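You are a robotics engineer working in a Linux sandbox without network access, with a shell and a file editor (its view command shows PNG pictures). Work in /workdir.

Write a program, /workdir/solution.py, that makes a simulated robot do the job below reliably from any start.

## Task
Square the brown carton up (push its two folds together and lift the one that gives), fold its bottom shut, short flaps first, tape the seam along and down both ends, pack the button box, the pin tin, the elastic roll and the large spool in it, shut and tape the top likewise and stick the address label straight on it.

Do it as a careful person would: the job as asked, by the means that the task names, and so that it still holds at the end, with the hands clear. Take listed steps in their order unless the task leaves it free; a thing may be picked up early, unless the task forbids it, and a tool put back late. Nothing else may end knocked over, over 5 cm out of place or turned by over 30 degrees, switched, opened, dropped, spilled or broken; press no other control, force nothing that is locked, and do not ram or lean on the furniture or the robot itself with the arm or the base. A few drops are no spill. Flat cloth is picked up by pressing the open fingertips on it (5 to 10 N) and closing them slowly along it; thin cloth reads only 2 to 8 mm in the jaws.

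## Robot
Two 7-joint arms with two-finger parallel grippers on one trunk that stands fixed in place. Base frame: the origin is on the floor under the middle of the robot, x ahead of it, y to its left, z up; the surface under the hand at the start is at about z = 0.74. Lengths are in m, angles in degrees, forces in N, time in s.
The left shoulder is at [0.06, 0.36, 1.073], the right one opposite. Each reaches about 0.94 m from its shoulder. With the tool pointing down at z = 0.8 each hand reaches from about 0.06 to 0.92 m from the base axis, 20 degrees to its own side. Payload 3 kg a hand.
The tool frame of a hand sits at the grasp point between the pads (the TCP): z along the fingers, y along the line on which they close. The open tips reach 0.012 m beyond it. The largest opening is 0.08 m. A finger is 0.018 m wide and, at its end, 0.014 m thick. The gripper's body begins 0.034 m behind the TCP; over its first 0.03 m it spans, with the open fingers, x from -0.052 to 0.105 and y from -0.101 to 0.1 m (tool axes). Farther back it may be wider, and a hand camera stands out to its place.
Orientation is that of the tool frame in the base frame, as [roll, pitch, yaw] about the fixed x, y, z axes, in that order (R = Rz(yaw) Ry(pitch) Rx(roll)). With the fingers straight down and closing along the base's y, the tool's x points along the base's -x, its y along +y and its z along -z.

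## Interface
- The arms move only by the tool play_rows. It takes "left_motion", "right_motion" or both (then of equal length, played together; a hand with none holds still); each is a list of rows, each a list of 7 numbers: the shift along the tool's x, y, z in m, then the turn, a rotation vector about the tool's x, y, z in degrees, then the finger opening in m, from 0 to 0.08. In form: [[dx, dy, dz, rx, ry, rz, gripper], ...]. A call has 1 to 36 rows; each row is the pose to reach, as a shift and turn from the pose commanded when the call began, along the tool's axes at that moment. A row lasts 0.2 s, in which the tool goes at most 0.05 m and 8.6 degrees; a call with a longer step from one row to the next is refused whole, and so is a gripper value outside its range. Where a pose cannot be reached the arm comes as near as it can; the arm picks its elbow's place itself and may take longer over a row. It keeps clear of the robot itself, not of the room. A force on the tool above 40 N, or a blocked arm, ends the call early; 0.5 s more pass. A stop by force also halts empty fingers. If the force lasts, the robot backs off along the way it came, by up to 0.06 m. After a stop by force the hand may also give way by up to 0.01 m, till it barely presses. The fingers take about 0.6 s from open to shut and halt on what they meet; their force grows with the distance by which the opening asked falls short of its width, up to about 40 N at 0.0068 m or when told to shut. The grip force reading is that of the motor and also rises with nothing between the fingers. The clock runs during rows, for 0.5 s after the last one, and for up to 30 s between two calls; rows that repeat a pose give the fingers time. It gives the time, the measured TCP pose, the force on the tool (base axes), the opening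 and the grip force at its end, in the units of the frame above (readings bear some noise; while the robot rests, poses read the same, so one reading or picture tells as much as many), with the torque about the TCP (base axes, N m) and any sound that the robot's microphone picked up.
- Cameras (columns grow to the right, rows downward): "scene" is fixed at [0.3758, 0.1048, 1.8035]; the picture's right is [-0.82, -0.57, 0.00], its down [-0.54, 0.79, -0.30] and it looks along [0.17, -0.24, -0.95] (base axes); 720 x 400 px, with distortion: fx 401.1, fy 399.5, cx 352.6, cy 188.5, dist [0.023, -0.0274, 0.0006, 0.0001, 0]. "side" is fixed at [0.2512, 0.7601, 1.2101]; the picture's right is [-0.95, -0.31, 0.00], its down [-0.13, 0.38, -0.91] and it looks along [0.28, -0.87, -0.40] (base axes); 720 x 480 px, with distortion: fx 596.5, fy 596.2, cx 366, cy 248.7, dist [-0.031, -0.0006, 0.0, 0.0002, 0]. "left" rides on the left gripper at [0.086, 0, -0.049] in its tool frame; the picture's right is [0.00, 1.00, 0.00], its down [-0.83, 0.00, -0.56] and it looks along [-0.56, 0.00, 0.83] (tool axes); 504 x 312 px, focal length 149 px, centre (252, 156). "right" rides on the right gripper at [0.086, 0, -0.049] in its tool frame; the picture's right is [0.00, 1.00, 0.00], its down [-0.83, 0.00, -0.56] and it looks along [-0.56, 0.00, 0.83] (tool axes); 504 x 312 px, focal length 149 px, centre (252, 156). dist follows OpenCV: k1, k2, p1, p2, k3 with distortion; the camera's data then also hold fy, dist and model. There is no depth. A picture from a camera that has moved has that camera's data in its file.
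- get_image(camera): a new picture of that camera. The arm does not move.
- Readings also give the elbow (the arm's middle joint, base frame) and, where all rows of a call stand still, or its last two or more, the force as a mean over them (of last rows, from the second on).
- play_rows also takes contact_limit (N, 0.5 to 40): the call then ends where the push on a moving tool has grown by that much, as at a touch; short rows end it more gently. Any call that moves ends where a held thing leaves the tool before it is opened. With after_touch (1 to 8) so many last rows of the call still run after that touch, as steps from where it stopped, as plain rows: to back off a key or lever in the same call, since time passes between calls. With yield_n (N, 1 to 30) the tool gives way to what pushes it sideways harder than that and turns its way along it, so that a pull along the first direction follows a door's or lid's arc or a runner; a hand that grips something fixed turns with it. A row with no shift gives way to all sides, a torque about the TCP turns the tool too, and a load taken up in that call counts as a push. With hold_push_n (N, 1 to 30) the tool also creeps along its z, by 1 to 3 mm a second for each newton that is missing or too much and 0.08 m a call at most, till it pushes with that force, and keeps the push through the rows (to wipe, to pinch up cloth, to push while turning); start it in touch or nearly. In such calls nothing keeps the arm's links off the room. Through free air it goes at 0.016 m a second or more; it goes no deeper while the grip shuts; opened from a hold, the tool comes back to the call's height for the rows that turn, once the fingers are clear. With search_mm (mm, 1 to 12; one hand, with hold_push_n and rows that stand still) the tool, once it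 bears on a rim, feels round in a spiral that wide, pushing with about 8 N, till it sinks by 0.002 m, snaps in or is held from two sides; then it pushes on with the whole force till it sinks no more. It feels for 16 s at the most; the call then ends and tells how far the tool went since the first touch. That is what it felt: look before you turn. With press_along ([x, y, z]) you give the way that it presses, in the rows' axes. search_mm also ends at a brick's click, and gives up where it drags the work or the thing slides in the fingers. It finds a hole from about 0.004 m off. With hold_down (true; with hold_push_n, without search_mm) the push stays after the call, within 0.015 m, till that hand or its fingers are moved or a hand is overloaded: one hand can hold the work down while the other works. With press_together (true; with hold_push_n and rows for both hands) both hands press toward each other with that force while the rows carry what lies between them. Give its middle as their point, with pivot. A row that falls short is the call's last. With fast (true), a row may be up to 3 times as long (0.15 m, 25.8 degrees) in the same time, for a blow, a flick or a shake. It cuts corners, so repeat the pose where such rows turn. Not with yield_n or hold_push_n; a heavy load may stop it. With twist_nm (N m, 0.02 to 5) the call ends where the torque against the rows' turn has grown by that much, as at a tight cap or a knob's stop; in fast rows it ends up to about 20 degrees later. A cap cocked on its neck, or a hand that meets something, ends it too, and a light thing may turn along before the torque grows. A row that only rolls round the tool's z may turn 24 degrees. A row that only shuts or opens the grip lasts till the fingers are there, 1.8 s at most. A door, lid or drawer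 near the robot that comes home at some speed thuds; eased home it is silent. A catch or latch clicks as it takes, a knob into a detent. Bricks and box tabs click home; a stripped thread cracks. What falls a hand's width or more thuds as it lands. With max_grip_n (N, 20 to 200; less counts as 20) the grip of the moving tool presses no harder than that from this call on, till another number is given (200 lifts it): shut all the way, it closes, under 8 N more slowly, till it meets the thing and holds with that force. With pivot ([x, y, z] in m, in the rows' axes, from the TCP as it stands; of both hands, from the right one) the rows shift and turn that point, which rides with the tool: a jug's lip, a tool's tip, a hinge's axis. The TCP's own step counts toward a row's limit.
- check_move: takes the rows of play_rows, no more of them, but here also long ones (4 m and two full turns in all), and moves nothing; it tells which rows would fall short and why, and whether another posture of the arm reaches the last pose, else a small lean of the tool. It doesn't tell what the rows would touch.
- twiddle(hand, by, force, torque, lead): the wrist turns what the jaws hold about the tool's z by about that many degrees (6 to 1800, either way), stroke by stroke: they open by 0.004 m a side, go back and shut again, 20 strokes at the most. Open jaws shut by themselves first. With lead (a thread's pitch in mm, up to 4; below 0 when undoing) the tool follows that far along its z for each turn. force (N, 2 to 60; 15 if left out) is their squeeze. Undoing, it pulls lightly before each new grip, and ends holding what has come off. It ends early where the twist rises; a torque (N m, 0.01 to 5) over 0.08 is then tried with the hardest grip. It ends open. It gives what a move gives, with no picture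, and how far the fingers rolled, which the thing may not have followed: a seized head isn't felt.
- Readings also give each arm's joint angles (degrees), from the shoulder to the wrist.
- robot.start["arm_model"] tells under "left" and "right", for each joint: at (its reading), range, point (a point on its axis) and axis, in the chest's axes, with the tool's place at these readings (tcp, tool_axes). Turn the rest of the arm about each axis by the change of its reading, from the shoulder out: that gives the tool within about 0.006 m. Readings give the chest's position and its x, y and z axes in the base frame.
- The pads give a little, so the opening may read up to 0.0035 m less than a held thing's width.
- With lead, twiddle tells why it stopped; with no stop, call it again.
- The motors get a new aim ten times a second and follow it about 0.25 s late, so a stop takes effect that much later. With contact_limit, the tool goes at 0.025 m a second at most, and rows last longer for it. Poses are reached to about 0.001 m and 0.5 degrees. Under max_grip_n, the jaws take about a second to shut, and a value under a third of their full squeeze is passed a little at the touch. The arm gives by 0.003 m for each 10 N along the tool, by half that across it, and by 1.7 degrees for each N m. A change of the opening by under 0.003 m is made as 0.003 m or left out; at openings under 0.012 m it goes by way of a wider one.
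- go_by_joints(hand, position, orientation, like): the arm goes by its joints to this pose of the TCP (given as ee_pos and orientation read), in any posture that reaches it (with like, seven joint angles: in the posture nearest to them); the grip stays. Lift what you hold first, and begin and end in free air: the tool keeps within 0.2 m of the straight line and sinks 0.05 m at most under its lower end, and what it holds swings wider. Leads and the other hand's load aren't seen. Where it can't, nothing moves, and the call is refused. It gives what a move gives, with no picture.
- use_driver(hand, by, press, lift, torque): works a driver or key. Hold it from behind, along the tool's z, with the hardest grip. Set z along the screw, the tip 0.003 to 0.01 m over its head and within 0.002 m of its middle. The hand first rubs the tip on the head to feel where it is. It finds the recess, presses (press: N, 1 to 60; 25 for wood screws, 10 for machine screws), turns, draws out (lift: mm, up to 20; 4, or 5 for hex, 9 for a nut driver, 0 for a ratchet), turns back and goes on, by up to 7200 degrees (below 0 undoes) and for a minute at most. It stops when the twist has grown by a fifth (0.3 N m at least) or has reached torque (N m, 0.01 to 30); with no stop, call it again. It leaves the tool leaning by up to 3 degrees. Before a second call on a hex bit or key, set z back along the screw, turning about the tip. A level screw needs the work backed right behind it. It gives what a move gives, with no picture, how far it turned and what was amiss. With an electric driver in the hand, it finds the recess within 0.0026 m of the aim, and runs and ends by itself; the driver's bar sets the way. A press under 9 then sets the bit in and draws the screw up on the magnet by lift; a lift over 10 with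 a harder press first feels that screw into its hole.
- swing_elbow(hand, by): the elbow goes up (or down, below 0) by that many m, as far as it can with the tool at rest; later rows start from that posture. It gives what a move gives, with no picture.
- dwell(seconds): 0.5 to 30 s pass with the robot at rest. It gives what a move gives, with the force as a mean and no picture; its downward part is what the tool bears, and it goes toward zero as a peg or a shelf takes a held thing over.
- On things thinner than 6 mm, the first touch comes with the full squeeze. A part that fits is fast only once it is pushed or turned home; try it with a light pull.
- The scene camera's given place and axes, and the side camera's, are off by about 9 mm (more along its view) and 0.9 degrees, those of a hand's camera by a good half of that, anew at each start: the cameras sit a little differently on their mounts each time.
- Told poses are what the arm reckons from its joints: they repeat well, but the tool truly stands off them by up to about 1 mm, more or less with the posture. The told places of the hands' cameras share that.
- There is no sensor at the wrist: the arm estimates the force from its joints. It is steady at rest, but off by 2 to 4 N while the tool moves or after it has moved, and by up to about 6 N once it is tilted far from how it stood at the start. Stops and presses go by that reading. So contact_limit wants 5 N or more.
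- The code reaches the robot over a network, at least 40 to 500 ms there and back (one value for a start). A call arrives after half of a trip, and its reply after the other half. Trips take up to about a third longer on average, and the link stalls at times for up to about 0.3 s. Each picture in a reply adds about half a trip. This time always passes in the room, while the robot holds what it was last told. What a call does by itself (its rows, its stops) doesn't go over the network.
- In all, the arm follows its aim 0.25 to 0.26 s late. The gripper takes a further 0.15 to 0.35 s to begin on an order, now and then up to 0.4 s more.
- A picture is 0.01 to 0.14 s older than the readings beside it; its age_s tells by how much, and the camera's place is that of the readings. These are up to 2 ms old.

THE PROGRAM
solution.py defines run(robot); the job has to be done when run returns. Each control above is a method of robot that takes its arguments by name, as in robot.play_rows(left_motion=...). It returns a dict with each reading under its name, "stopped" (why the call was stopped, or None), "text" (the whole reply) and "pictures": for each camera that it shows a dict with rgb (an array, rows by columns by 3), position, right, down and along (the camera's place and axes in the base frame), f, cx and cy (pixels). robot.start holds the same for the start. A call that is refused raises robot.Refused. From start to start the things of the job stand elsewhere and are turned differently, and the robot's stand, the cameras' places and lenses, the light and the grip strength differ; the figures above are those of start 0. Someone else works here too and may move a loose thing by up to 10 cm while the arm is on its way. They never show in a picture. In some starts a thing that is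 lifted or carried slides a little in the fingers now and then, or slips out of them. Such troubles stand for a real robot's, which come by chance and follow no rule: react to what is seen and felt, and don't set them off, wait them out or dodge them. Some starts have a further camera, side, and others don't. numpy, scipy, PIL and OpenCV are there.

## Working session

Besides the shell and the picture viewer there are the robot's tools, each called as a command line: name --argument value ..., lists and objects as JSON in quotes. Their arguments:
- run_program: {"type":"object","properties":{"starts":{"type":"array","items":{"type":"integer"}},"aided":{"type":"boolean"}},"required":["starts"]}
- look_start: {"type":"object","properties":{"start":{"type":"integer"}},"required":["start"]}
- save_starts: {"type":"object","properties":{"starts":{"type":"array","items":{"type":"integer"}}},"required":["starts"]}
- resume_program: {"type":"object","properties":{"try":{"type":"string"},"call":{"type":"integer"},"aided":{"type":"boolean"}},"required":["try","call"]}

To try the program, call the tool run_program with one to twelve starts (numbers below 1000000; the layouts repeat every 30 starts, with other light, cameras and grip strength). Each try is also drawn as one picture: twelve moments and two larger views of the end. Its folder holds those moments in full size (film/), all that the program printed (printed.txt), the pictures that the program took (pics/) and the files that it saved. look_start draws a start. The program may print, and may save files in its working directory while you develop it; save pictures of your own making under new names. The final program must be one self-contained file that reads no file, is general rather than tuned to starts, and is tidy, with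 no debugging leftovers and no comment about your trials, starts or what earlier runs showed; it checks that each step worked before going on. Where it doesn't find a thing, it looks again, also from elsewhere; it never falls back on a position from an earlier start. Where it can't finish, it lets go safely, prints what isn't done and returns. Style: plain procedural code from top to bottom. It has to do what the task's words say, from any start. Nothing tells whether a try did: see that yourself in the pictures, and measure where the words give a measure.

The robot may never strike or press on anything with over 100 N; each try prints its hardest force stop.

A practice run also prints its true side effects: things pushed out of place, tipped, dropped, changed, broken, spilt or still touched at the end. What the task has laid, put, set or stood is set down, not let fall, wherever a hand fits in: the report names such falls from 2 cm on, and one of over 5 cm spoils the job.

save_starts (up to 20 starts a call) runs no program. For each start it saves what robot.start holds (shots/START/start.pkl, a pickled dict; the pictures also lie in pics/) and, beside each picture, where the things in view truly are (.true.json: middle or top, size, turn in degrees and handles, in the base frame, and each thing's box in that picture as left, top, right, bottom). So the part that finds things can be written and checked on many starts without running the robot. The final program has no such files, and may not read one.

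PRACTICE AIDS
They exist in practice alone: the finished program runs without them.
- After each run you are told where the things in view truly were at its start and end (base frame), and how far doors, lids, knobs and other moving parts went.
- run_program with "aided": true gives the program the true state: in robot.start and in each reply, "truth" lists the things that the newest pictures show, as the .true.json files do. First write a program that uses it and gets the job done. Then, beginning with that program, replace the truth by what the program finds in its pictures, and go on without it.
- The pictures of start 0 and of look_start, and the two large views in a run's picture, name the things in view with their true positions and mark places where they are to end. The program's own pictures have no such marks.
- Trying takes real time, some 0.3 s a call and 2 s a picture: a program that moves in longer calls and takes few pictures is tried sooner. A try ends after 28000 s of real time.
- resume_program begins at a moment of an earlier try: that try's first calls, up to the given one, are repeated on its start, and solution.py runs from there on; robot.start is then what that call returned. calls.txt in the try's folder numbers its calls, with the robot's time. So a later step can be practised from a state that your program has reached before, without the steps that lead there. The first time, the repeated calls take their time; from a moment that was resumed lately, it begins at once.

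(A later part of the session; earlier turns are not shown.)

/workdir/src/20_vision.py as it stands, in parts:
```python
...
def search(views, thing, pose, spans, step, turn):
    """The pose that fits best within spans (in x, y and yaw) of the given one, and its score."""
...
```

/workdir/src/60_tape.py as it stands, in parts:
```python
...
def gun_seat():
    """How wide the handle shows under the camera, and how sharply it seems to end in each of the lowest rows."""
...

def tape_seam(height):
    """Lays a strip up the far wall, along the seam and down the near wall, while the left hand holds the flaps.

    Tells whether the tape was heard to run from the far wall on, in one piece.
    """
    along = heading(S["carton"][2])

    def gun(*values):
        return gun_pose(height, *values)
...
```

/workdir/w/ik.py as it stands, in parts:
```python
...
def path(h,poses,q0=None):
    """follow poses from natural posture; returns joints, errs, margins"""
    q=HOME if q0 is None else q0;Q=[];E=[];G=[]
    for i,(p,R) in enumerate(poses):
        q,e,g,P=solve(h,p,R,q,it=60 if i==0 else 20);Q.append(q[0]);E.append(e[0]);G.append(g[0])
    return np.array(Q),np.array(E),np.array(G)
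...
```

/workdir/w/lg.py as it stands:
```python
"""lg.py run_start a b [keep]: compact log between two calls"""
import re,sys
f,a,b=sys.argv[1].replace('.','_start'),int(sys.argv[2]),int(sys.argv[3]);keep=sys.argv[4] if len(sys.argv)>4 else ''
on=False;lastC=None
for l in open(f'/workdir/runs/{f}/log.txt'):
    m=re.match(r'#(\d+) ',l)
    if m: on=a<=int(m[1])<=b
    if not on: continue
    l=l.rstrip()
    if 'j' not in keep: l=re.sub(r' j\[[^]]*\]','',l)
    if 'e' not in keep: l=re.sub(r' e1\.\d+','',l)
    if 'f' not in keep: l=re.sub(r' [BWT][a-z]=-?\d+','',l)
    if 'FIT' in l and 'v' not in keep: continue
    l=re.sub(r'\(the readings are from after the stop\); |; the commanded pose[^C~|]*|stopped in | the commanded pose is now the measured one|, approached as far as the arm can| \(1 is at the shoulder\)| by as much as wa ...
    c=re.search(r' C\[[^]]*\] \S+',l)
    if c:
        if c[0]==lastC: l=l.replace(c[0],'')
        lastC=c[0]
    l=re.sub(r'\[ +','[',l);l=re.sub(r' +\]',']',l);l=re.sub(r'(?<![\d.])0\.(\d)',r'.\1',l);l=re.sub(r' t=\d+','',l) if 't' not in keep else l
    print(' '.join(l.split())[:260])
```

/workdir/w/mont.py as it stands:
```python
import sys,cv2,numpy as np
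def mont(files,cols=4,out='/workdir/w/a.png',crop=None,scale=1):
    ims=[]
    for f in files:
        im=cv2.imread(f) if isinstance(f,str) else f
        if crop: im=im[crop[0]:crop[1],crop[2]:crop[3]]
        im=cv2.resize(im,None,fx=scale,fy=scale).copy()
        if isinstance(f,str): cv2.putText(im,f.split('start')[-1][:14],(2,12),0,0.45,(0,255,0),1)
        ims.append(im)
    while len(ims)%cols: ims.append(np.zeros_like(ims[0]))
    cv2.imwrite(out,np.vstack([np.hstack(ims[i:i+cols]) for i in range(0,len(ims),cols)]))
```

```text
truly, parts that move: brown carton back bottom flap turns from 90 (shut) to 0 (open) degrees: 0 at the start, -0.5 to 90.4 on the way, 90 at the end; brown carton right bottom flap turns from 90 (shut) to 0 (open) degrees: -0 at the start, -0 to 153.4 on the way, 89.7 at the end; brown carton front bottom flap turns from 90 (shut) to 0 (open) degrees: 0 at the start, 0 to 90.3 on the way, 90 at the end; brown carton left bottom flap turns from 90 (shut) to 0 (open) degrees: 0 at the start, 0 to 151 on the way, 89.7 at the end; brown carton back wall turns from 90 (shut) to 0 (open) degrees: 178 at the start, 45.8 to 178 on the way, 91.8 at the end; brown carton left wall turns from 90 (shut) to 0 (open) degrees: 2 at the start, 2 to 134.2 on the way, 88.2 at the end; brown carton back top flap turns from 90 (shut) to 0 (open) degrees: 0 at the start, -152.1 to 90.3 on the way, 90.2 at the end; brown carton front top flap turns from 90 (shut) to 0 (open) degrees: 0 at the start, -153 to 90.3 on the way, 90.3 at the end
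cps {1: 15, 2: 47, 3: 60, 4: 113, 5: 172, 6: 193, 7: 296, 8: 330, 9: 383, 10: 439, 11: 489} t=1081

start 59: the program ran to its end; ended at 918 s after 445 calls; force stops 0; side effects: np carton back top is still touched; np carton front top is still touched; np gun is still touched; button box was let fall 3 cm into its place; pin tin was let fall 4 cm into its place; elastic roll was let fall 2 cm into its place; picture: runs/102_start59/film.png
truly, at the start (base frame, m): brown carton middle [0.617, -0.158, 0.742], turned -83.0 degrees; button box middle [0.502, 0.186, 0.76], turned -82.0 degrees; brown carton inside top [0.573, -0.163, 0.813], turned -83.0 degrees; pin tin middle [0.512, 0.082, 0.758], turned -90.0 degrees; elastic roll middle [0.59, 0.193, 0.76], turned -85.0 degrees; large spool middle [0.599, 0.09, 0.776], turned -85.0 degrees; address label middle [0.778, 0.068, 0.815], turned -85.0 degrees; brown carton left bottom flap middle [0.532, -0.138, 0.748], turned to 0.0 degrees (shut 90.0, open 0.0); brown carton front bottom flap middle [0.532, -0.168, 0.742], turned to 0.0 degrees (shut 90.0, open 0.0); brown carton back bottom flap middle [0.549, -0.307, 0.751], turned to 0.0 degrees (shut 90.0, open 0.0); brown carton left wall middle [0.614, -0.128, 0.748], turned to 2.0 degrees (shut 90.0, open 0.0); grey cardigan middle [0.795, 0.259, 0.768], its own corners (two of the hem, then the upper outer ends) [[0.803, 0.333, 0.743], [0.865, 0.18, 0.743], [0.794, 0.205, 0.745], [0.738, 0.261, 0.742]], the middle of its top edge [0.853, 0.287, 0.742], 16% lying open; brown carton back wall middle [0.634, -0.297, 0.751], turned to 178.0 degrees (shut 90.0, open 0.0); notions board middle [0.551, 0.138, 0.744], turned -85.0 degrees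; brown carton left top flap middle [0.696, -0.118, 0.748], turned to 0.0 degrees (shut 90.0, open 0.0); brown carton front top flap middle [0.703, -0.147, 0.742], turned to 0.0 degrees (shut 90.0, open 0.0)
truly, at the end (base frame, m): brown carton middle [0.596, -0.157, 0.792], turned 9.0 degrees; button box middle [0.662, -0.209, 0.759], turned 8.0 degrees; brown carton inside top [0.607, -0.228, 0.748], turned 9.0 degrees; pin tin middle [0.543, -0.224, 0.757], turned -173.0 degrees; elastic roll middle [0.607, -0.255, 0.755], turned -76.0 degrees; large spool middle [0.6, -0.203, 0.771], turned -76.0 degrees; address label middle [0.778, 0.068, 0.815], turned -85.0 degrees; brown carton left top flap middle [0.542, -0.238, 0.839], turned to 90.0 degrees (shut 90.0, open 0.0); red tape gun middle [0.826, -0.195, 0.908], turned -172.0 degrees; brown carton left wall middle [0.506, -0.243, 0.792], turned to 89.8 degrees (shut 90.0, open 0.0); brown carton front top flap middle [0.601, -0.192, 0.843], turned to 90.3 degrees (shut 90.0, open 0.0); brown carton back top flap middle [0.613, -0.264, 0.843], turned to 90.3 degrees (shut 90.0, open 0.0); brown carton left bottom flap middle [0.542, -0.238, 0.745], turned to 89.7 degrees (shut 90.0, open 0.0); brown carton back wall middle [0.618, -0.299, 0.792], turned to 90.2 degrees (shut 90.0, open 0.0); brown carton right top flap middle [0.672, -0.218, 0.839], turned to 90.0 degrees (shut 90.0, open 0.0); brown carton front bottom flap middle [0.601, -0.192, 0.742], turned to 90.0 degrees (shut 90.0, open 0.0)
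truly, parts that move: brown carton left bottom flap turns from 90 (shut) to 0 (open) degrees: 0 at the start, 0 to 146.2 on the way, 89.7 at the end; brown carton front bottom flap turns from 90 (shut) to 0 (open) degrees: 0 at the start, 0 to 90.5 on the way, 90 at the end; brown carton back bottom flap turns from 90 (shut) to 0 (open) degrees: 0 at the start, -0.1 to 90.5 on the way, 90 at the end; brown carton left wall turns from 90 (shut) to 0 (open) degrees: 2 at the start, 2 to 134.1 on the way, 89.8 at the end; brown carton back wall turns from 90 (shut) to 0 (open) degrees: 178 at the start, 45.9 to 178 on the way, 90.2 at the end; brown carton left top flap turns from 90 (shut) to 0 (open) degrees: 0 at the start, 0 to 146 on the way, 90 at the end; brown carton front top flap turns from 90 (shut) to 0 (open) degrees: 0 at the start, -151 to 90.4 on the way, 90.3 at the end; brown carton back top flap turns from 90 (shut) to 0 (open) degrees: 0 at the start, -152.9 to 90.3 on the way, 90.3 at the end
TROUBLE in taping its top call 443 : a pose is out of reach ['<lambda>:1761', 'tape_shut:1687', 'g:39']
cps {1: 15, 2: 48, 3: 61, 4: 113, 5: 163, 6: 184, 7: 267, 8: 301, 9: 352} t=918

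start 61: the program ran to its end; ended at 1020 s after 484 calls; force stops 0; side effects: button box was let fall 3 cm into its place; pin tin was let fall 4 cm into its place; elastic roll was let fall 2 cm into its place; picture: runs/102_start61/film.png
truly, at the start (base frame, m): brown carton middle [0.622, -0.143, 0.742], turned -96.0 degrees; button box middle [0.599, 0.195, 0.76], turned -104.0 degrees; brown carton inside top [0.577, -0.138, 0.813], turned -96.0 degrees; pin tin middle [0.569, 0.095, 0.758], turned -112.0 degrees; elastic roll middle [0.683, 0.169, 0.76], turned -107.0 degrees; large spool middle [0.653, 0.069, 0.776], turned -107.0 degrees; address label middle [0.841, 0.004, 0.815], turned -64.0 degrees; brown carton back wall middle [0.608, -0.282, 0.751], turned to 178.0 degrees (shut 90.0, open 0.0); brown carton back bottom flap middle [0.522, -0.273, 0.751], turned to 0.0 degrees (shut 90.0, open 0.0); brown carton back top flap middle [0.693, -0.291, 0.751], turned to 0.0 degrees (shut 90.0, open 0.0); brown carton right bottom flap middle [0.523, -0.304, 0.744], turned to -0.0 degrees (shut 90.0, open 0.0); brown carton left wall middle [0.625, -0.113, 0.748], turned to 2.0 degrees (shut 90.0, open 0.0); brown carton front bottom flap middle [0.536, -0.134, 0.742], turned to 0.0 degrees (shut 90.0, open 0.0); notions board middle [0.626, 0.132, 0.744], turned -107.0 degrees; brown carton front top flap middle [0.708, -0.152, 0.742], turned to 0.0 degrees (shut 90.0, open 0.0); brown carton left bottom flap middle [0.543, -0.105, 0.748], turned to 0.0 degrees (shut 90.0, open 0.0)
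truly, at the end (base frame, m): brown carton middle [0.631, -0.136, 0.792], turned -3.0 degrees; button box middle [0.687, -0.192, 0.759], turned -2.0 degrees; brown carton inside top [0.627, -0.207, 0.748], turned -3.0 degrees; pin tin middle [0.569, -0.191, 0.757], turned 177.0 degrees; elastic roll middle [0.625, -0.23, 0.755], turned -115.0 degrees; large spool middle [0.628, -0.182, 0.771], turned -64.0 degrees; address label middle [0.636, -0.208, 0.845], turned -92.0 degrees; notions board middle [0.626, 0.132, 0.744], turned -107.0 degrees; red tape gun middle [0.727, -0.612, 0.769], turned 10.0 degrees; brown carton back top flap middle [0.627, -0.244, 0.843], turned to 90.2 degrees (shut 90.0, open 0.0); brown carton front top flap middle [0.629, -0.171, 0.843], turned to 90.3 degrees (shut 90.0, open 0.0); brown carton back wall middle [0.625, -0.279, 0.792], turned to 90.9 degrees (shut 90.0, open 0.0); brown carton left top flap middle [0.562, -0.204, 0.839], turned to 90.0 degrees (shut 90.0, open 0.0); brown carton right top flap middle [0.694, -0.211, 0.839], turned to 90.0 degrees (shut 90.0, open 0.0); grey cardigan middle [0.845, 0.259, 0.768], its own corners (two of the hem, then the upper outer ends) [[0.853, 0.333, 0.743], [0.915, 0.18, 0.743], [0.844, 0.204, 0.745], [0.788, 0.261, 0.742]], the middle of its top edge [0.903, 0.286, 0.742], 16% lying open; brown carton left wall middle [0.527, -0.202, 0.792], turned to 89.1 degrees (shut 90.0, open 0.0)
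truly, parts that move: brown carton back wall turns from 90 (shut) to 0 (open) degrees: 178 at the start, 45 to 178 on the way, 90.9 at the end; brown carton back bottom flap turns from 90 (shut) to 0 (open) degrees: 0 at the start, -0.3 to 90.4 on the way, 90 at the end; brown carton back top flap turns from 90 (shut) to 0 (open) degrees: 0 at the start, -152.3 to 90.4 on the way, 90.2 at the end; brown carton right bottom flap turns from 90 (shut) to 0 (open) degrees: -0 at the start, -0 to 150.1 on the way, 89.7 at the end; brown carton left wall turns from 90 (shut) to 0 (open) degrees: 2 at the start, 2 to 135 on the way, 89.1 at the end; brown carton front bottom flap turns from 90 (shut) to 0 (open) degrees: 0 at the start, -0.1 to 90.3 on the way, 90 at the end; brown carton front top flap turns from 90 (shut) to 0 (open) degrees: 0 at the start, -149.6 to 90.3 on the way, 90.3 at the end; brown carton left bottom flap turns from 90 (shut) to 0 (open) degrees: 0 at the start, 0 to 150.8 on the way, 89.7 at the end
cps {1: 15, 2: 47, 3: 60, 4: 112, 5: 170, 6: 191, 7: 294, 8: 328, 9: 378, 10: 434, 11: 484} t=1020

start 63: the program ran to its end; ended at 958 s after 482 calls; force stops 0; side effects: button box was let fall 4 cm into its place; pin tin was let fall 4 cm into its place; elastic roll was let fall 3 cm into its place; picture: runs/102_start63/film.png
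truly, at the start (base frame, m): brown carton middle [0.576, -0.046, 0.742], turned -81.0 degrees; button box middle [0.533, 0.181, 0.76], turned 63.0 degrees; brown carton inside top [0.532, -0.052, 0.813], turned -81.0 degrees; pin tin middle [0.586, 0.271, 0.758], turned 55.0 degrees; elastic roll middle [0.458, 0.226, 0.76], turned 60.0 degrees; large spool middle [0.51, 0.315, 0.776], turned 60.0 degrees; address label middle [0.735, 0.158, 0.815], turned -95.0 degrees; brown carton back top flap middle [0.682, -0.171, 0.751], turned to 0.0 degrees (shut 90.0, open 0.0); brown carton back wall middle [0.597, -0.184, 0.751], turned to 178.0 degrees (shut 90.0, open 0.0); brown carton back bottom flap middle [0.512, -0.197, 0.751], turned to 0.0 degrees (shut 90.0, open 0.0); brown carton front top flap middle [0.661, -0.032, 0.742], turned to 0.0 degrees (shut 90.0, open 0.0); red tape gun middle [0.591, -0.439, 0.769], turned 26.0 degrees; brown carton left top flap middle [0.653, -0.003, 0.748], turned to 0.0 degrees (shut 90.0, open 0.0); notions board middle [0.522, 0.248, 0.744], turned 60.0 degrees; brown carton left wall middle [0.571, -0.016, 0.748], turned to 2.0 degrees (shut 90.0, open 0.0); grey cardigan middle [0.745, 0.359, 0.768], its own corners (two of the hem, then the upper outer ends) [[0.753, 0.433, 0.743], [0.815, 0.28, 0.743], [0.744, 0.305, 0.745], [0.688, 0.361, 0.742]], the middle of its top edge [0.802, 0.387, 0.742], 16% lying open
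truly, at the end (base frame, m): brown carton middle [0.582, -0.134, 0.792], turned 4.0 degrees; button box middle [0.645, -0.192, 0.759], turned -176.0 degrees; brown carton inside top [0.587, -0.205, 0.748], turned 4.0 degrees; pin tin middle [0.524, -0.197, 0.757], turned -178.0 degrees; elastic roll middle [0.586, -0.231, 0.755], turned 63.0 degrees; large spool middle [0.583, -0.184, 0.771], turned 64.0 degrees; address label middle [0.586, -0.208, 0.845], turned -86.0 degrees; red tape gun middle [0.594, -0.449, 0.769], turned 26.0 degrees; notions board middle [0.522, 0.248, 0.744], turned 60.0 degrees; label feeder middle [0.76, 0.156, 0.777], turned -95.0 degrees; orange shorts middle [0.725, -0.694, 0.782], its own corners (two of the hem, then the upper outer ends) [[0.677, -0.667, 0.741], [0.712, -0.751, 0.741], [0.763, -0.719, 0.744], [0.762, -0.669, 0.741]], the middle of its top edge [0.799, -0.675, 0.742], 19% lying open; brown carton front top flap middle [0.585, -0.169, 0.843], turned to 90.3 degrees (shut 90.0, open 0.0); brown carton back top flap middle [0.59, -0.241, 0.843], turned to 90.2 degrees (shut 90.0, open 0.0); brown carton back wall middle [0.593, -0.277, 0.792], turned to 90.5 degrees (shut 90.0, open 0.0); brown carton left top flap middle [0.521, -0.21, 0.839], turned to 90.0 degrees (shut 90.0, open 0.0); brown carton right top flap middle [0.654, -0.201, 0.839], turned to 90.0 degrees (shut 90.0, open 0.0)
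truly, parts that move: brown carton back top flap turns from 90 (shut) to 0 (open) degrees: 0 at the start, -152.1 to 90.4 on the way, 90.2 at the end; brown carton back wall turns from 90 (shut) to 0 (open) degrees: 178 at the start, 45 to 178 on the way, 90.5 at the end; brown carton back bottom flap turns from 90 (shut) to 0 (open) degrees: 0 at the start, -0.7 to 90.4 on the way, 90 at the end; brown carton front top flap turns from 90 (shut) to 0 (open) degrees: 0 at the start, -151.2 to 90.3 on the way, 90.3 at the end; brown carton left top flap turns from 90 (shut) to 0 (open) degrees: 0 at the start, 0 to 146.8 on the way, 90 at the end; brown carton left wall turns from 90 (shut) to 0 (open) degrees: 2 at the start, 2 to 135 on the way, 89.5 at the end; brown carton left bottom flap turns from 90 (shut) to 0 (open) degrees: 0 at the start, 0 to 148.7 on the way, 89.7 at the end; brown carton front bottom flap turns from 90 (shut) to 0 (open) degrees: 0 at the start, 0 to 90.4 on the way, 90 at the end
cps {1: 15, 2: 48, 3: 61, 4: 113, 5: 168, 6: 189, 7: 293, 8: 327, 9: 379, 10: 432, 11: 482} t=958

start 64: the program ran to its end; ended at 1103 s after 491 calls; force stops 0; side effects: button box was let fall 4 cm into its place; pin tin was let fall 4 cm into its place; elastic roll was let fall 2 cm into its place; picture: runs/102_start64/film.png
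truly, at the start (base frame, m): brown carton middle [0.617, -0.205, 0.742], turned -44.0 degrees; button box middle [0.599, 0.01, 0.76], turned 71.0 degrees; brown carton inside top [0.586, -0.237, 0.813], turned -44.0 degrees; pin tin middle [0.638, 0.106, 0.758], turned 63.0 degrees; elastic roll middle [0.518, 0.042, 0.76], turned 68.0 degrees; large spool middle [0.557, 0.139, 0.776], turned 68.0 degrees; address label middle [0.797, -0.028, 0.815], turned -103.0 degrees; notions board middle [0.578, 0.074, 0.744], turned 68.0 degrees; grey cardigan middle [0.795, 0.209, 0.768], its own corners (two of the hem, then the upper outer ends) [[0.803, 0.283, 0.743], [0.865, 0.13, 0.743], [0.794, 0.155, 0.745], [0.738, 0.211, 0.742]], the middle of its top edge [0.853, 0.237, 0.742], 16% lying open; brown carton left bottom flap middle [0.538, -0.243, 0.748], turned to 0.0 degrees (shut 90.0, open 0.0); brown carton front bottom flap middle [0.557, -0.267, 0.742], turned to 0.0 degrees (shut 90.0, open 0.0); brown carton left wall middle [0.596, -0.184, 0.748], turned to 2.0 degrees (shut 90.0, open 0.0); brown carton back bottom flap middle [0.657, -0.364, 0.751], turned to 0.0 degrees (shut 90.0, open 0.0); brown carton left top flap middle [0.653, -0.125, 0.748], turned to 0.0 degrees (shut 90.0, open 0.0); brown carton back wall middle [0.717, -0.303, 0.751], turned to 178.0 degrees (shut 90.0, open 0.0); label feeder middle [0.822, -0.033, 0.777], turned -103.0 degrees
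truly, at the end (base frame, m): brown carton middle [0.607, -0.168, 0.792], turned 2.0 degrees; button box middle [0.666, -0.226, 0.759], turned -179.0 degrees; brown carton inside top [0.609, -0.239, 0.748], turned 2.0 degrees; pin tin middle [0.548, -0.23, 0.757], turned 178.0 degrees; elastic roll middle [0.608, -0.269, 0.755], turned 67.0 degrees; large spool middle [0.61, -0.218, 0.771], turned 71.0 degrees; address label middle [0.621, -0.238, 0.845], turned -87.0 degrees; red tape gun middle [0.641, -0.613, 0.769], turned 25.0 degrees; notions board middle [0.578, 0.074, 0.744], turned 68.0 degrees; brown carton back top flap middle [0.611, -0.276, 0.843], turned to 90.2 degrees (shut 90.0, open 0.0); brown carton front top flap middle [0.608, -0.203, 0.843], turned to 90.3 degrees (shut 90.0, open 0.0); brown carton back wall middle [0.613, -0.311, 0.792], turned to 90.7 degrees (shut 90.0, open 0.0); grey cardigan middle [0.795, 0.209, 0.768], its own corners (two of the hem, then the upper outer ends) [[0.803, 0.283, 0.743], [0.865, 0.13, 0.743], [0.794, 0.155, 0.745], [0.738, 0.211, 0.742]], the middle of its top edge [0.853, 0.237, 0.742], 16% lying open; brown carton left top flap middle [0.543, -0.241, 0.839], turned to 90.0 degrees (shut 90.0, open 0.0); label feeder middle [0.822, -0.033, 0.777], turned -103.0 degrees; brown carton right top flap middle [0.676, -0.238, 0.839], turned to 90.0 degrees (shut 90.0, open 0.0)
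truly, parts that move: brown carton left bottom flap turns from 90 (shut) to 0 (open) degrees: 0 at the start, 0 to 150.6 on the way, 89.7 at the end; brown carton front bottom flap turns from 90 (shut) to 0 (open) degrees: 0 at the start, 0 to 90.4 on the way, 90 at the end; brown carton left wall turns from 90 (shut) to 0 (open) degrees: 2 at the start, 2 to 135 on the way, 89.3 at the end; brown carton back bottom flap turns from 90 (shut) to 0 (open) degrees: 0 at the start, 0 to 90.4 on the way, 90 at the end; brown carton left top flap turns from 90 (shut) to 0 (open) degrees: 0 at the start, 0 to 143.7 on the way, 90 at the end; brown carton back wall turns from 90 (shut) to 0 (open) degrees: 178 at the start, 45 to 178 on the way, 90.7 at the end; brown carton right bottom flap turns from 90 (shut) to 0 (open) degrees: -0 at the start, -0 to 149.4 on the way, 89.7 at the end; brown carton back top flap turns from 90 (shut) to 0 (open) degrees: 0 at the start, -150.4 to 90.3 on the way, 90.2 at the end
cps {1: 15, 2: 48, 3: 61, 4: 114, 5: 170, 6: 191, 7: 304, 8: 338, 9: 389, 10: 441, 11: 491} t=1102

start 66: the program ran to its end; ended at 375 s after 174 calls; force stops 1, the hardest at 51 N; side effects: np carton right bottom is still touched; picture: runs/102_start66/film.png
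truly, at the start (base frame, m): brown carton middle [0.464, -0.192, 0.742], turned -62.0 degrees; button box middle [0.4, 0.102, 0.76], turned -86.0 degrees; brown carton inside top [0.424, -0.213, 0.813], turned -62.0 degrees; pin tin middle [0.402, -0.002, 0.758], turned -94.0 degrees; elastic roll middle [0.488, 0.104, 0.76], turned -89.0 degrees; large spool middle [0.49, 0.0, 0.776], turned -89.0 degrees; address label middle [0.624, 0.046, 0.815], turned -95.0 degrees; brown carton back wall middle [0.529, -0.316, 0.751], turned to 178.0 degrees (shut 90.0, open 0.0); brown carton back bottom flap middle [0.452, -0.356, 0.751], turned to 0.0 degrees (shut 90.0, open 0.0); label feeder middle [0.65, 0.043, 0.777], turned -95.0 degrees; brown carton back top flap middle [0.605, -0.276, 0.751], turned to 0.0 degrees (shut 90.0, open 0.0); grey cardigan middle [0.645, 0.259, 0.768], its own corners (two of the hem, then the upper outer ends) [[0.653, 0.333, 0.743], [0.715, 0.18, 0.743], [0.644, 0.205, 0.745], [0.588, 0.261, 0.742]], the middle of its top edge [0.703, 0.287, 0.742], 16% lying open; brown carton front bottom flap middle [0.387, -0.232, 0.742], turned to 0.0 degrees (shut 90.0, open 0.0); red tape gun middle [0.489, -0.536, 0.769], turned 13.0 degrees; brown carton left wall middle [0.45, -0.166, 0.748], turned to 2.0 degrees (shut 90.0, open 0.0); brown carton left bottom flap middle [0.377, -0.204, 0.748], turned to 0.0 degrees (shut 90.0, open 0.0)
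truly, at the end (base frame, m): brown carton middle [0.539, -0.053, 0.861], turned -178.0 degrees; button box middle [0.4, 0.103, 0.76], turned -86.0 degrees; brown carton inside top [0.542, -0.125, 0.906], turned -178.0 degrees; pin tin middle [0.402, -0.001, 0.758], turned -94.0 degrees; elastic roll middle [0.488, 0.105, 0.76], turned -89.0 degrees; large spool middle [0.49, 0.001, 0.776], turned -89.0 degrees; address label middle [0.624, 0.046, 0.815], turned -95.0 degrees; brown carton right wall middle [0.439, -0.129, 0.861], turned to 88.9 degrees (shut 90.0, open 0.0); brown carton right top flap middle [0.439, -0.129, 0.779], turned to -0.0 degrees (shut 90.0, open 0.0); brown carton right bottom flap middle [0.474, -0.128, 0.908], turned to 90.4 degrees (shut 90.0, open 0.0); red tape gun middle [0.401, -0.245, 0.789], turned -62.0 degrees; brown carton front bottom flap middle [0.54, -0.089, 0.912], turned to 90.4 degrees (shut 90.0, open 0.0); brown carton back bottom flap middle [0.541, -0.161, 0.912], turned to 90.2 degrees (shut 90.0, open 0.0); brown carton back wall middle [0.542, -0.197, 0.861], turned to 91.1 degrees (shut 90.0, open 0.0); brown carton left bottom flap middle [0.607, -0.121, 0.908], turned to 90.4 degrees (shut 90.0, open 0.0); brown carton back top flap middle [0.542, -0.197, 0.775], turned to -0.1 degrees (shut 90.0, open 0.0)
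truly, parts that move: brown carton back wall turns from 90 (shut) to 0 (open) degrees: 178 at the start, 45 to 178 on the way, 91.1 at the end; brown carton back bottom flap turns from 90 (shut) to 0 (open) degrees: 0 at the start, -0.4 to 90.5 on the way, 90.2 at the end; brown carton back top flap turns from 90 (shut) to 0 (open) degrees: 0 at the start, -0.1 to 2 on the way, -0.1 at the end; brown carton front bottom flap turns from 90 (shut) to 0 (open) degrees: 0 at the start, -0.3 to 90.4 on the way, 90.4 at the end; brown carton left wall turns from 90 (shut) to 0 (open) degrees: 2 at the start, 2 to 135 on the way, 88.9 at the end; brown carton left bottom flap turns from 90 (shut) to 0 (open) degrees: 0 at the start, 0 to 149.9 on the way, 90.4 at the end; brown carton front top flap turns from 90 (shut) to 0 (open) degrees: 0 at the start, -0.3 to 1.2 on the way, 1.2 at the end; brown carton left top flap turns from 90 (shut) to 0 (open) degrees: 0 at the start, 0 to 0 on the way, 0 at the end
TROUBLE in taping its bottom call 172 : stopped in row 4 (right hand): the force on the tool passed its limit at 51 N (the readings are from after the stop); the commanded pose is now the measured one ['<lambda>:1756', 'tape_shut:1690', 'find_lost_gun:1280']
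cps {1: 15, 2: 47, 3: 60, 4: 113} t=374

start 71: the program ran to its end; ended at 1747 s after 751 calls; force stops 0; side effects: button box was let fall 4 cm into its place; pin tin was let fall 4 cm into its place; elastic roll was let fall 3 cm into its place; picture: runs/102_start71/film.png
truly, at the start (base frame, m): brown carton middle [0.635, -0.106, 0.742], turned -103.0 degrees; button box middle [0.505, 0.208, 0.76], turned -94.0 degrees; brown carton inside top [0.591, -0.096, 0.813], turned -103.0 degrees; pin tin middle [0.493, 0.105, 0.758], turned -102.0 degrees; elastic roll middle [0.593, 0.198, 0.76], turned -97.0 degrees; large spool middle [0.581, 0.094, 0.776], turned -97.0 degrees; address label middle [0.727, 0.123, 0.815], turned -62.0 degrees; notions board middle [0.543, 0.151, 0.744], turned -97.0 degrees; brown carton back wall middle [0.602, -0.242, 0.751], turned to 178.0 degrees (shut 90.0, open 0.0); brown carton back top flap middle [0.686, -0.263, 0.751], turned to 0.0 degrees (shut 90.0, open 0.0); red tape gun middle [0.609, -0.446, 0.769], turned 18.0 degrees; brown carton back bottom flap middle [0.518, -0.222, 0.751], turned to 0.0 degrees (shut 90.0, open 0.0); grey cardigan middle [0.745, 0.359, 0.768], its own corners (two of the hem, then the upper outer ends) [[0.753, 0.433, 0.743], [0.815, 0.28, 0.743], [0.744, 0.304, 0.745], [0.688, 0.361, 0.742]], the middle of its top edge [0.803, 0.386, 0.742], 16% lying open; label feeder middle [0.75, 0.136, 0.777], turned -62.0 degrees; brown carton front top flap middle [0.719, -0.127, 0.742], turned to 0.0 degrees (shut 90.0, open 0.0); brown carton left wall middle [0.642, -0.077, 0.748], turned to 2.0 degrees (shut 90.0, open 0.0)
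truly, at the end (base frame, m): brown carton middle [0.577, -0.128, 0.792], turned 2.0 degrees; button box middle [0.636, -0.185, 0.759], turned 4.0 degrees; brown carton inside top [0.579, -0.2, 0.748], turned 2.0 degrees; pin tin middle [0.521, -0.185, 0.757], turned -177.0 degrees; elastic roll middle [0.577, -0.224, 0.755], turned -96.0 degrees; large spool middle [0.577, -0.175, 0.771], turned -94.0 degrees; address label middle [0.579, -0.201, 0.845], turned -88.0 degrees; notions board middle [0.543, 0.151, 0.744], turned -97.0 degrees; red tape gun middle [0.613, -0.45, 0.769], turned 19.0 degrees; label feeder middle [0.75, 0.136, 0.777], turned -62.0 degrees; brown carton front top flap middle [0.578, -0.164, 0.843], turned to 90.3 degrees (shut 90.0, open 0.0); orange shorts middle [0.725, -0.695, 0.782], its own corners (two of the hem, then the upper outer ends) [[0.677, -0.667, 0.741], [0.711, -0.751, 0.741], [0.763, -0.719, 0.744], [0.762, -0.67, 0.741]], the middle of its top edge [0.799, -0.675, 0.742], 19% lying open; brown carton back top flap middle [0.581, -0.236, 0.843], turned to 90.2 degrees (shut 90.0, open 0.0); brown carton back wall middle [0.582, -0.272, 0.792], turned to 90.4 degrees (shut 90.0, open 0.0); brown carton left top flap middle [0.513, -0.202, 0.839], turned to 90.0 degrees (shut 90.0, open 0.0); brown carton right top flap middle [0.646, -0.198, 0.839], turned to 90.0 degrees (shut 90.0, open 0.0)
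truly, parts that move: brown carton back wall turns from 90 (shut) to 0 (open) degrees: 178 at the start, 45 to 178 on the way, 90.4 at the end; brown carton back top flap turns from 90 (shut) to 0 (open) degrees: 0 at the start, -151.6 to 90.4 on the way, 90.2 at the end; brown carton back bottom flap turns from 90 (shut) to 0 (open) degrees: 0 at the start, 0 to 90.4 on the way, 90 at the end; brown carton front top flap turns from 90 (shut) to 0 (open) degrees: 0 at the start, -153.7 to 90.4 on the way, 90.3 at the end; brown carton left wall turns from 90 (shut) to 0 (open) degrees: 2 at the start, 2 to 135 on the way, 89.6 at the end; brown carton left bottom flap turns from 90 (shut) to 0 (open) degrees: 0 at the start, 0 to 145.5 on the way, 89.7 at the end; brown carton front bottom flap turns from 90 (shut) to 0 (open) degrees: 0 at the start, -0.1 to 90.4 on the way, 90 at the end; brown carton right wall turns from 90 (shut) to 0 (open) degrees: 2 at the start, 2 to 92 on the way, 89.6 at the end
cps {1: 15, 2: 48, 3: 61, 4: 112, 5: 318, 6: 339, 7: 432, 8: 466, 9: 517, 10: 701, 11: 751} t=1746

start 77: the program ran to its end; ended at 1137 s after 489 calls; force stops 0; side effects: button box was let fall 4 cm into its place; pin tin was let fall 2 cm into its place; elastic roll was let fall 3 cm into its place; picture: runs/102_start77/film.png
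truly, at the start (base frame, m): brown carton middle [0.599, -0.192, 0.742], turned -111.0 degrees; button box middle [0.506, 0.238, 0.76], turned -110.0 degrees; brown carton inside top [0.558, -0.175, 0.813], turned -111.0 degrees; pin tin middle [0.465, 0.142, 0.758], turned -118.0 degrees; elastic roll middle [0.587, 0.204, 0.76], turned -113.0 degrees; large spool middle [0.546, 0.108, 0.776], turned -113.0 degrees; address label middle [0.708, 0.047, 0.815], turned -108.0 degrees; brown carton back top flap middle [0.63, -0.353, 0.751], turned to 0.0 degrees (shut 90.0, open 0.0); brown carton back wall middle [0.549, -0.322, 0.751], turned to 178.0 degrees (shut 90.0, open 0.0); brown carton back bottom flap middle [0.468, -0.291, 0.751], turned to 0.0 degrees (shut 90.0, open 0.0); brown carton right bottom flap middle [0.461, -0.32, 0.744], turned to -0.0 degrees (shut 90.0, open 0.0); brown carton front top flap middle [0.68, -0.223, 0.742], turned to 0.0 degrees (shut 90.0, open 0.0); red tape gun middle [0.614, -0.544, 0.769], turned 13.0 degrees; brown carton left top flap middle [0.687, -0.193, 0.748], turned to 0.0 degrees (shut 90.0, open 0.0); brown carton left wall middle [0.61, -0.163, 0.748], turned to 2.0 degrees (shut 90.0, open 0.0); brown carton front bottom flap middle [0.519, -0.16, 0.742], turned to 0.0 degrees (shut 90.0, open 0.0)
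truly, at the end (base frame, m): brown carton middle [0.576, -0.127, 0.792], turned 6.0 degrees; button box middle [0.643, -0.178, 0.759], turned 8.0 degrees; brown carton inside top [0.583, -0.198, 0.748], turned 6.0 degrees; pin tin middle [0.524, -0.19, 0.757], turned -174.0 degrees; elastic roll middle [0.586, -0.221, 0.755], turned -109.0 degrees; large spool middle [0.581, -0.174, 0.771], turned -104.0 degrees; address label middle [0.593, -0.197, 0.845], turned -83.0 degrees; red tape gun middle [0.615, -0.543, 0.769], turned 14.0 degrees; notions board middle [0.526, 0.173, 0.744], turned -113.0 degrees; label feeder middle [0.733, 0.039, 0.777], turned -107.0 degrees; brown carton front top flap middle [0.579, -0.162, 0.843], turned to 90.3 degrees (shut 90.0, open 0.0); brown carton back top flap middle [0.592, -0.233, 0.843], turned to 90.1 degrees (shut 90.0, open 0.0); brown carton back wall middle [0.596, -0.269, 0.792], turned to 92.3 degrees (shut 90.0, open 0.0); grey cardigan middle [0.745, 0.309, 0.768], its own corners (two of the hem, then the upper outer ends) [[0.753, 0.383, 0.743], [0.815, 0.23, 0.743], [0.744, 0.254, 0.745], [0.688, 0.311, 0.742]], the middle of its top edge [0.803, 0.336, 0.742], 16% lying open; orange shorts middle [0.725, -0.745, 0.782], its own corners (two of the hem, then the upper outer ends) [[0.677, -0.717, 0.741], [0.711, -0.801, 0.741], [0.763, -0.769, 0.744], [0.762, -0.72, 0.741]], the middle of its top edge [0.799, -0.725, 0.742], 19% lying open; brown carton left top flap middle [0.52, -0.203, 0.839], turned to 90.0 degrees (shut 90.0, open 0.0)
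truly, parts that move: brown carton back top flap turns from 90 (shut) to 0 (open) degrees: 0 at the start, -153.6 to 90.4 on the way, 90.1 at the end; brown carton back wall turns from 90 (shut) to 0 (open) degrees: 178 at the start, 45.8 to 178 on the way, 92.3 at the end; brown carton back bottom flap turns from 90 (shut) to 0 (open) degrees: 0 at the start, -1 to 90.4 on the way, 90 at the end; brown carton right bottom flap turns from 90 (shut) to 0 (open) degrees: -0 at the start, -0 to 152 on the way, 89.7 at the end; brown carton front top flap turns from 90 (shut) to 0 (open) degrees: 0 at the start, -150.8 to 90.4 on the way, 90.3 at the end; brown carton left top flap turns from 90 (shut) to 0 (open) degrees: 0 at the start, 0 to 148.9 on the way, 90 at the end; brown carton left wall turns from 90 (shut) to 0 (open) degrees: 2 at the start, 2 to 134.2 on the way, 87.7 at the end; brown carton front bottom flap turns from 90 (shut) to 0 (open) degrees: 0 at the start, 0 to 90.4 on the way, 90 at the end
cps {1: 15, 2: 62, 3: 75, 4: 130, 5: 187, 6: 208, 7: 301, 8: 335, 9: 388, 10: 439, 11: 489} t=1136
```

```bash
cd /workdir; cat > w/tp.py <<'E'
"""tp.py run: one line per taping pass"""
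import glob,re,sys
for d in sorted(glob.glob(f'/workdir/runs/{sys.argv[1]}_start*')):
    if len(sys.argv)>2 and d[-2:] not in sys.argv[2:]: continue
    o=''
    for l in open(d+'/log.txt'):
        m=re.match(r'#(\d+) t=\d+ (\w+):(\d+) ',l)
        if m and m[2] in('tape_seam','roll','cut') and ' R[' in l:
            if not o: o=f'{d[-2:]} #{m[1]} '
            h=re.search(r'heard: ([a-z, ]+)',l);w=re.search(r' w([\d.]+)',l)[1];F=re.search(r'F\[ *(-?\d+) +(-?\d+) +(-?\d+)',l)
            s=''.join(x.strip()[0].replace('s','S') for x in h[1].split(',')) if h else ''
            o+={'tape_seam':f' T({F[3]},{w[1:]})','roll':'.','cut':'c'}[m[2]]+s
        if 'VAL tape_seam' in l: o+=' '+l.split()[-1][0]
        if 'VAL seam_is' in l: print(o,l.split()[-1][0]);o=''
    if o: print(o)
E
python w/tp.py 102 48 59 71 52 63
```

```text
48 #128  T(-2,2.0)..r..... T(-2,2.0)..Sr T(5,2.0)rrr T(1,2.4)rrrr T(-2,2.0).r.r....r.ccccccS T(-2,3.0) T(-2,3.0) F T
48 #194  T(-2,2.0)......r T(-3,2.0).....r T(8,2.0)rrr T(4,2.6)rrrr T(-4,2.0).r.r...rcccccccS T(-2,3.2) T(-2,3.2) T T
48 #442  T(-2,2.0)....... T(-2,2.0)....... T(9,2.0) T(2,2.6) T(-2,2.0).....crcccccccS T(-2,3.4) T(-2,3.4) F F
48 #517  T(-2,2.0)..r.Sr.SrSr. T(-2,2.0).......Sr. T(5,2.0)rrr T(2,2.0)rrrr T(-1,2.0)...r...r.rcSr T(-4,3.2)S T(-3,2.0) F T
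48 #584  T(-2,2.0)......r..SrSr.Sr. T(-2,2.0).......Sr T(1,2.0)rrr T(2,2.2)rrrr T(-1,2.0).r...r.rcSr T(-2,3.2)S T(-2,3.2) F T
52 #142  T(-1,2.1)...r.....r.r.rr T(2,2.1)r.. T(7,2.1)rrr T(3,2.6)rrrr T(-1,2.1).r.r..rccccccS T(-3,2.5) T(-2,2.5) T T
52 #388  T(-1,2.1)...r..r..r.. T(-3,2.1)....r T(4,2.1)rr T(0,2.5)rrrrr T(-1,2.1).r.r..rcSr T(-5,2.6)S T(-4,2.6) T T
59 #128  T(-6,1.8).r...r.r. T(-6,1.8)..r T(4,1.8)rr T(0,2.2)rrrrr T(-6,1.8).r.r..rccccS T(-7,1.8) T(-6,1.8) T T
59 #368  T(-5,1.8)....... T(-6,1.8)...... T(1,1.8) T(3,2.2) T(-6,1.8)....crcccccS T(-8,1.8) T(-8,1.8) F F
59 #438  T(-5,1.8).....r
63 #128  T(-6,2.0).r....r.r. T(-6,2.0)...r. T(2,2.0)rrr T(0,2.4)rrr T(-6,2.0).r..r..rcccccS T(-6,2.0) T(-6,2.0) T T
63 #395  T(-6,2.0).r...r.r. T(-6,2.0).......r T(3,2.0)rrr T(0,2.4)rrrr T(-7,2.0).r.r..rcSr T(-8,2.0)S T(-6,2.0) T T
71 #145  T(-9,1.9)..r.... T(-9,1.9)Sr. T(-6,1.9)rrr T(-4,2.3)rrrr T(-8,1.9).r..r..r.cccccccS T(-9,3.5) T(-8,3.5) F T
71 #209  T(-7,1.9)...r... T(-8,1.9).....Sr T(3,1.9)rrr T(-3,2.8)rrrr T(-8,1.9)...r..rcccccccS T(-7,3.3) T(-8,3.3) F T
71 #278  T(-7,1.9).r...... T(-9,1.9)....Sr T(2,1.9)rrr T(-4,2.4)rrr T(-8,1.9).r.r..rccccccS T(-8,3.1) T(-8,3.1) F T
71 #533  T(-8,1.9)..r.... T(-8,1.9).....Sr T(0,1.9)rrr T(-2,2.6)rrrr T(-10,1.9).r..r...rcSr T(-8,3.5)S T(-9,3.5) F T
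71 #598  T(-8,1.9).r...... T(-7,1.9)Sr... T(-1,1.9)rr T(-5,2.4)rrrr T(-7,1.9).r.r.r.SrcrcccccS T(-11,3.3) T(-10,3.3) F T
71 #665  T(-9,1.9)...r... T(-9,1.9).....Sr T(1,1.9)rrr T(-4,2.4)rrrr T(-8,1.9).r.r..rcSr T(-9,3.3)S T(-8,3.3) F T
```

```bash
cd /workdir; cat > w/wall.py <<'E'
import re,sys
def show(s,a):
    o=[];on=False;car=None
    for l in open(f'/workdir/runs/{s.replace(".","_start")}/log.txt'):
        if 'FIT carton see_held' in l and not on: e=re.search(r'err=(\S+)',l)[1]
        m=re.match(r'#(\d+) t=\d+ (\w+):(\d+) R\[ *(\S+) +(\S+) +([^\]]+)\] F\[ *(-?\d+) +(-?\d+) +(-?\d+)\] w([\d.]+)',l)
        if not m or int(m[1])<a: continue
        if on and m[2]=='tape_seam' and len(o)>1 and o[-1][0]=='|': pass
        on=True;h=re.search(r'heard: ([a-z, ]+)',l);c=re.search(r' C\[([\d.]+),',l)
        o.append(('|' if m[2]=='tape_seam' else '')+f'{m[4][2:]}/{m[6].strip()[2:]}:{m[7]},{m[9]}'+(''.join(x.strip()[0].replace('s','S') for x in h[1].split(',')) if h else '')+(f'(C{c[1][2:]})' if c and c[1]!=car else ''))
        if c: car=c[1]
        if sum(x[0]=='|' for x in o)==2: break
    print(s,a,'err',e,' '.join(o))
for x in sys.argv[1:]:
    s,a=x.split(':');show(s,int(a))
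E
python w/wall.py 102.48:128 102.48:194 102.48:442 102.48:517 102.59:128 102.59:368 102.71:145 102.71:209 102.71:533 102.63:128 102.52:142 102.64:128; python w/lg.py 102.59 438 445 j | cut -c1-230 | tail -n 3
```

```text
102.48 128 err -1.4,1.3,-0.3° |826/018:0,-2(C605) 831/003:1,-1 829/004:3,-2r 828/003:3,-3 827/003:4,-2 825/003:4,-2 825/02:3,-3 825/043:4,-3 |735/104:0,-2
102.48 194 err -1.2,0.4,-0.4° |835/019:-2,-2(C609) 839/005:0,-1 838/004:1,-1 836/005:3,-2 836/022:3,-3 836/044:2,-3 835/044:4,-2r |743/105:0,-3
102.48 442 err -2.8,0.5,-0.7° |828/952:0,-2(C597) 832/937:2,-2 83/938:2,-2 829/938:3,-2 828/938:4,-2 826/938:3,-2 826/956:3,-3 826/977:2,-4 |736/037:-1,-2
102.48 517 err -2.1,-0.0,0.2° |828/952:-1,-2(C596) 828/942:1,-2 828/938:2,-2r 826/935:3,-3Sr 829/954:1,-3SrSr 829/976:0,-3 |737/038:0,-2
102.59 128 err -0.6,2.2,-0.2° |828/016:-3,-6(C605) 832/001:0,-6r 831/002:3,-6 831/02:1,-8 83/019:2,-7r 83/041:0,-9r(C604) 829/042:2,-9 |736/102:-4,-6(C605)
102.59 368 err -2.8,2.0,-1.2° |823/953:-2,-5(C592) 828/938:3,-6 828/956:2,-4 827/955:3,-5 825/956:3,-6(C591) 825/977:2,-7 824/977:2,-7(C59) 822/977:3,-6(C589) |732/038:-1,-6
102.71 145 err -2.7,-0.2,-0.3° |804/017:-2,-9(C574) 809/002:1,-7 808/002:1,-6r 806/002:1,-6 805/002:1,-7 804/02:2,-9 804/042:2,-8 |713/103:1,-9Sr
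102.71 209 err -1.3,-0.3,-0.2° |804/02:1,-7(C575) 809/005:3,-8 807/005:4,-8 805/004:3,-9r 804/005:2,-9 804/022:2,-8 804/044:2,-7 |712/106:-1,-8
102.71 533 err -2.1,1.0,-0.2° |802/952:-1,-8(C576) 806/936:2,-8 805/936:3,-9r 804/936:2,-9 802/936:3,-8 802/955:2,-10 802/976:2,-9 |71/037:0,-8
102.63 128 err -1.9,-1.5,-0.6° |8/019:1,-6(C572) 805/003:4,-7r 804/003:5,-6 803/004:5,-4(C571) 801/003:7,-7 801/02:6,-8r 801/043:5,-6r 8/044:6,-8(C57) |709/104:1,-6(C571)
102.52 142 err -0.6,1.4,0.3° |805/017:1,-1(C577) 809/001:2,-1 808/001:3,-1 806/001:4,-1r 806/001:5,-2 803/001:4,-2 802/001:6,-3 802/018:3,-5 801/018:5,-5r 8/018:5,-4r 799/04:3,-5rr(C576) |713/102:4,2r(C577)
102.64 128 err -2.8,0.8,-0.0° |827/018:-4,-5(C603) 831/003:0,-7 83/003:0,-7r 829/002:2,-7 829/02:1,-6r 829/042:0,-8r 828/043:1,-7(C602) |735/103:-2,-8(C603)
#441 roll:1351 R[.826 -.19 .953] F[-2 2 -5] w21.8/32 j[-14 87 43 26 44 94 98] !! right hand out of reach: row 1 (row 1: the arm is stretched; short by .01 m and 3.0 degrees)
#442 roll:1351 R[.825 -.19 .948] F[-1 3 -4] w21.8/32 j[-13 89 46 23 40 94 100] !! right hand out of reach: row 1 (row 1: the arm is stretched; short by .011 m and 4.0 degrees) ~gun[.826,-.195,.909]/-171/90
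#443 roll:1351 R[.825 -.19 .948] F[1 4 -6] w21.8/33 j[-14 89 46 25 41 93 100] !! right hand out of reach: row 1 (row 1: the arm is stretched; short by .012 m and 4.0 degrees) | heard: rip
```

```bash
cd /workdir; python w/lg.py 102.59 362 398 | grep -v "hold_down" | sed -E 's/ (tape_seam|roll|cut):[0-9]+//; s/ !! heard://; s/ C\[([^]]*)\] \S+/ C\1/; s/~(box|roll|tin|spool)\S*//g' | cut -c1-135 | awk 'NR<5||NR%2==0||/rip|reach/'; python w/lg.py 102.59 139 141 | cut -c1-120;  python - <<'E'
import sys;sys.path.insert(0,'w')
from mont import mont
import glob
print(sorted(x.split('/')[-1] for x in glob.glob('runs/102_start59/p*gun_seat.png')))
g=sorted(glob.glob('runs/102_start59/p*gun_seat.png'))
mont([g[1],g[3],sorted(glob.glob('runs/102_start59/p4[01]*r_see_carton.png'))[0]],3)
E
```

```text
#362 take_gun:1296 R[.617 -.558 .854] F[-1 2 -4] w21.8/33 C.592,-.149,.792 ~gun[.649,-.542,.87]/14/52
#363 bring_gun:1308 R[.521 -.401 1.08] F[-2 2 -7] w21.8/33 ~gun[.556,-.406,1.097]/0/90
#364 bring_gun:1309 R[.811 -.198 1.075] F[-4 3 -5] w21.8/33 ~gun[.821,-.202,1.037]/-174/90
VAL gun_seat (95, 33, .28)
#368 R[.823 -.196 .953] F[-2 2 -5] w21.8/32 ~gun[.827,-.201,.913]/-175/90
#370 R[.828 -.197 .956] F[2 2 -4] w21.8/32 ~gun[.827,-.202,.916]/-175/90
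#372 R[.825 -.197 .956] F[3 4 -6] w21.8/32 C.591,-.15,.792 ~gun[.824,-.202,.917]/-175/90 
#374 R[.824 -.197 .977] F[2 2 -7] w21.8/32 C.59,-.15,.792 ~gun[.822,-.202,.937]/-175/90
#376 R[.732 -.205 1.038] F[-1 2 -6] w21.8/33 ~gun[.75,-.208,1.003]/17/90
#378 R[.724 -.205 1.036] F[-3 2 -5] w21.8/32 ~gun[.742,-.209,1.0]/24/90
#380 R[.724 -.205 1.034] F[-3 2 -5] w21.8/33
#382 R[.724 -.205 1.033] F[-2 2 1] w21.8/33
#384 L[.591 -.159 .871] F[-1 1 1] w59.7 C.589,-.151,.792
#389 R[.306 -.238 .886] F[-1 3 -6] w21.8/33 ~gun[.343,-.24,.9]/5/90
#391 R[.314 -.237 .882] F[-8 1 -5] w21.8/33 C.593,-.15,.792 ~gun[.352,-.239,.894]/4/90
#393 R[.314 -.237 .857] F[-8 2 -5] w21.8/32 ~gun[.352,-.239,.869]/5/90
#394 R[.391 -.231 .954] F[-1 2 -6] w21.8/33 rip C.599,-.149,.792  ~gun[.428,-.233,.939]/5/90   
#395 R[.393 -.232 .954] F[-2 3 -6] w21.8/33 ~gun[.43,-.233,.939]/5/90
#397 R[.396 -.232 .954] F[-2 2 -6] w21.8/32 ~gun[.433,-.233,.939]/5/90
#139 tape_seam:1383 L[.604 -.145 .938] F[0 2 2] w59.7 C[.605,-.133,.861] 177/90
#140 hold_down:1344 L[.605 -.146 .928] F[0 0 12] w59.7
#141 hold_down:1344 L[.605 -.146 .927] F[0 1 17] w59.7
['p122_r_gun_seat.png', 'p126_r_gun_seat.png', 'p361_r_gun_seat.png', 'p365_r_gun_seat.png', 'p431_r_gun_seat.png', 'p435_r_gun_seat.png']
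```

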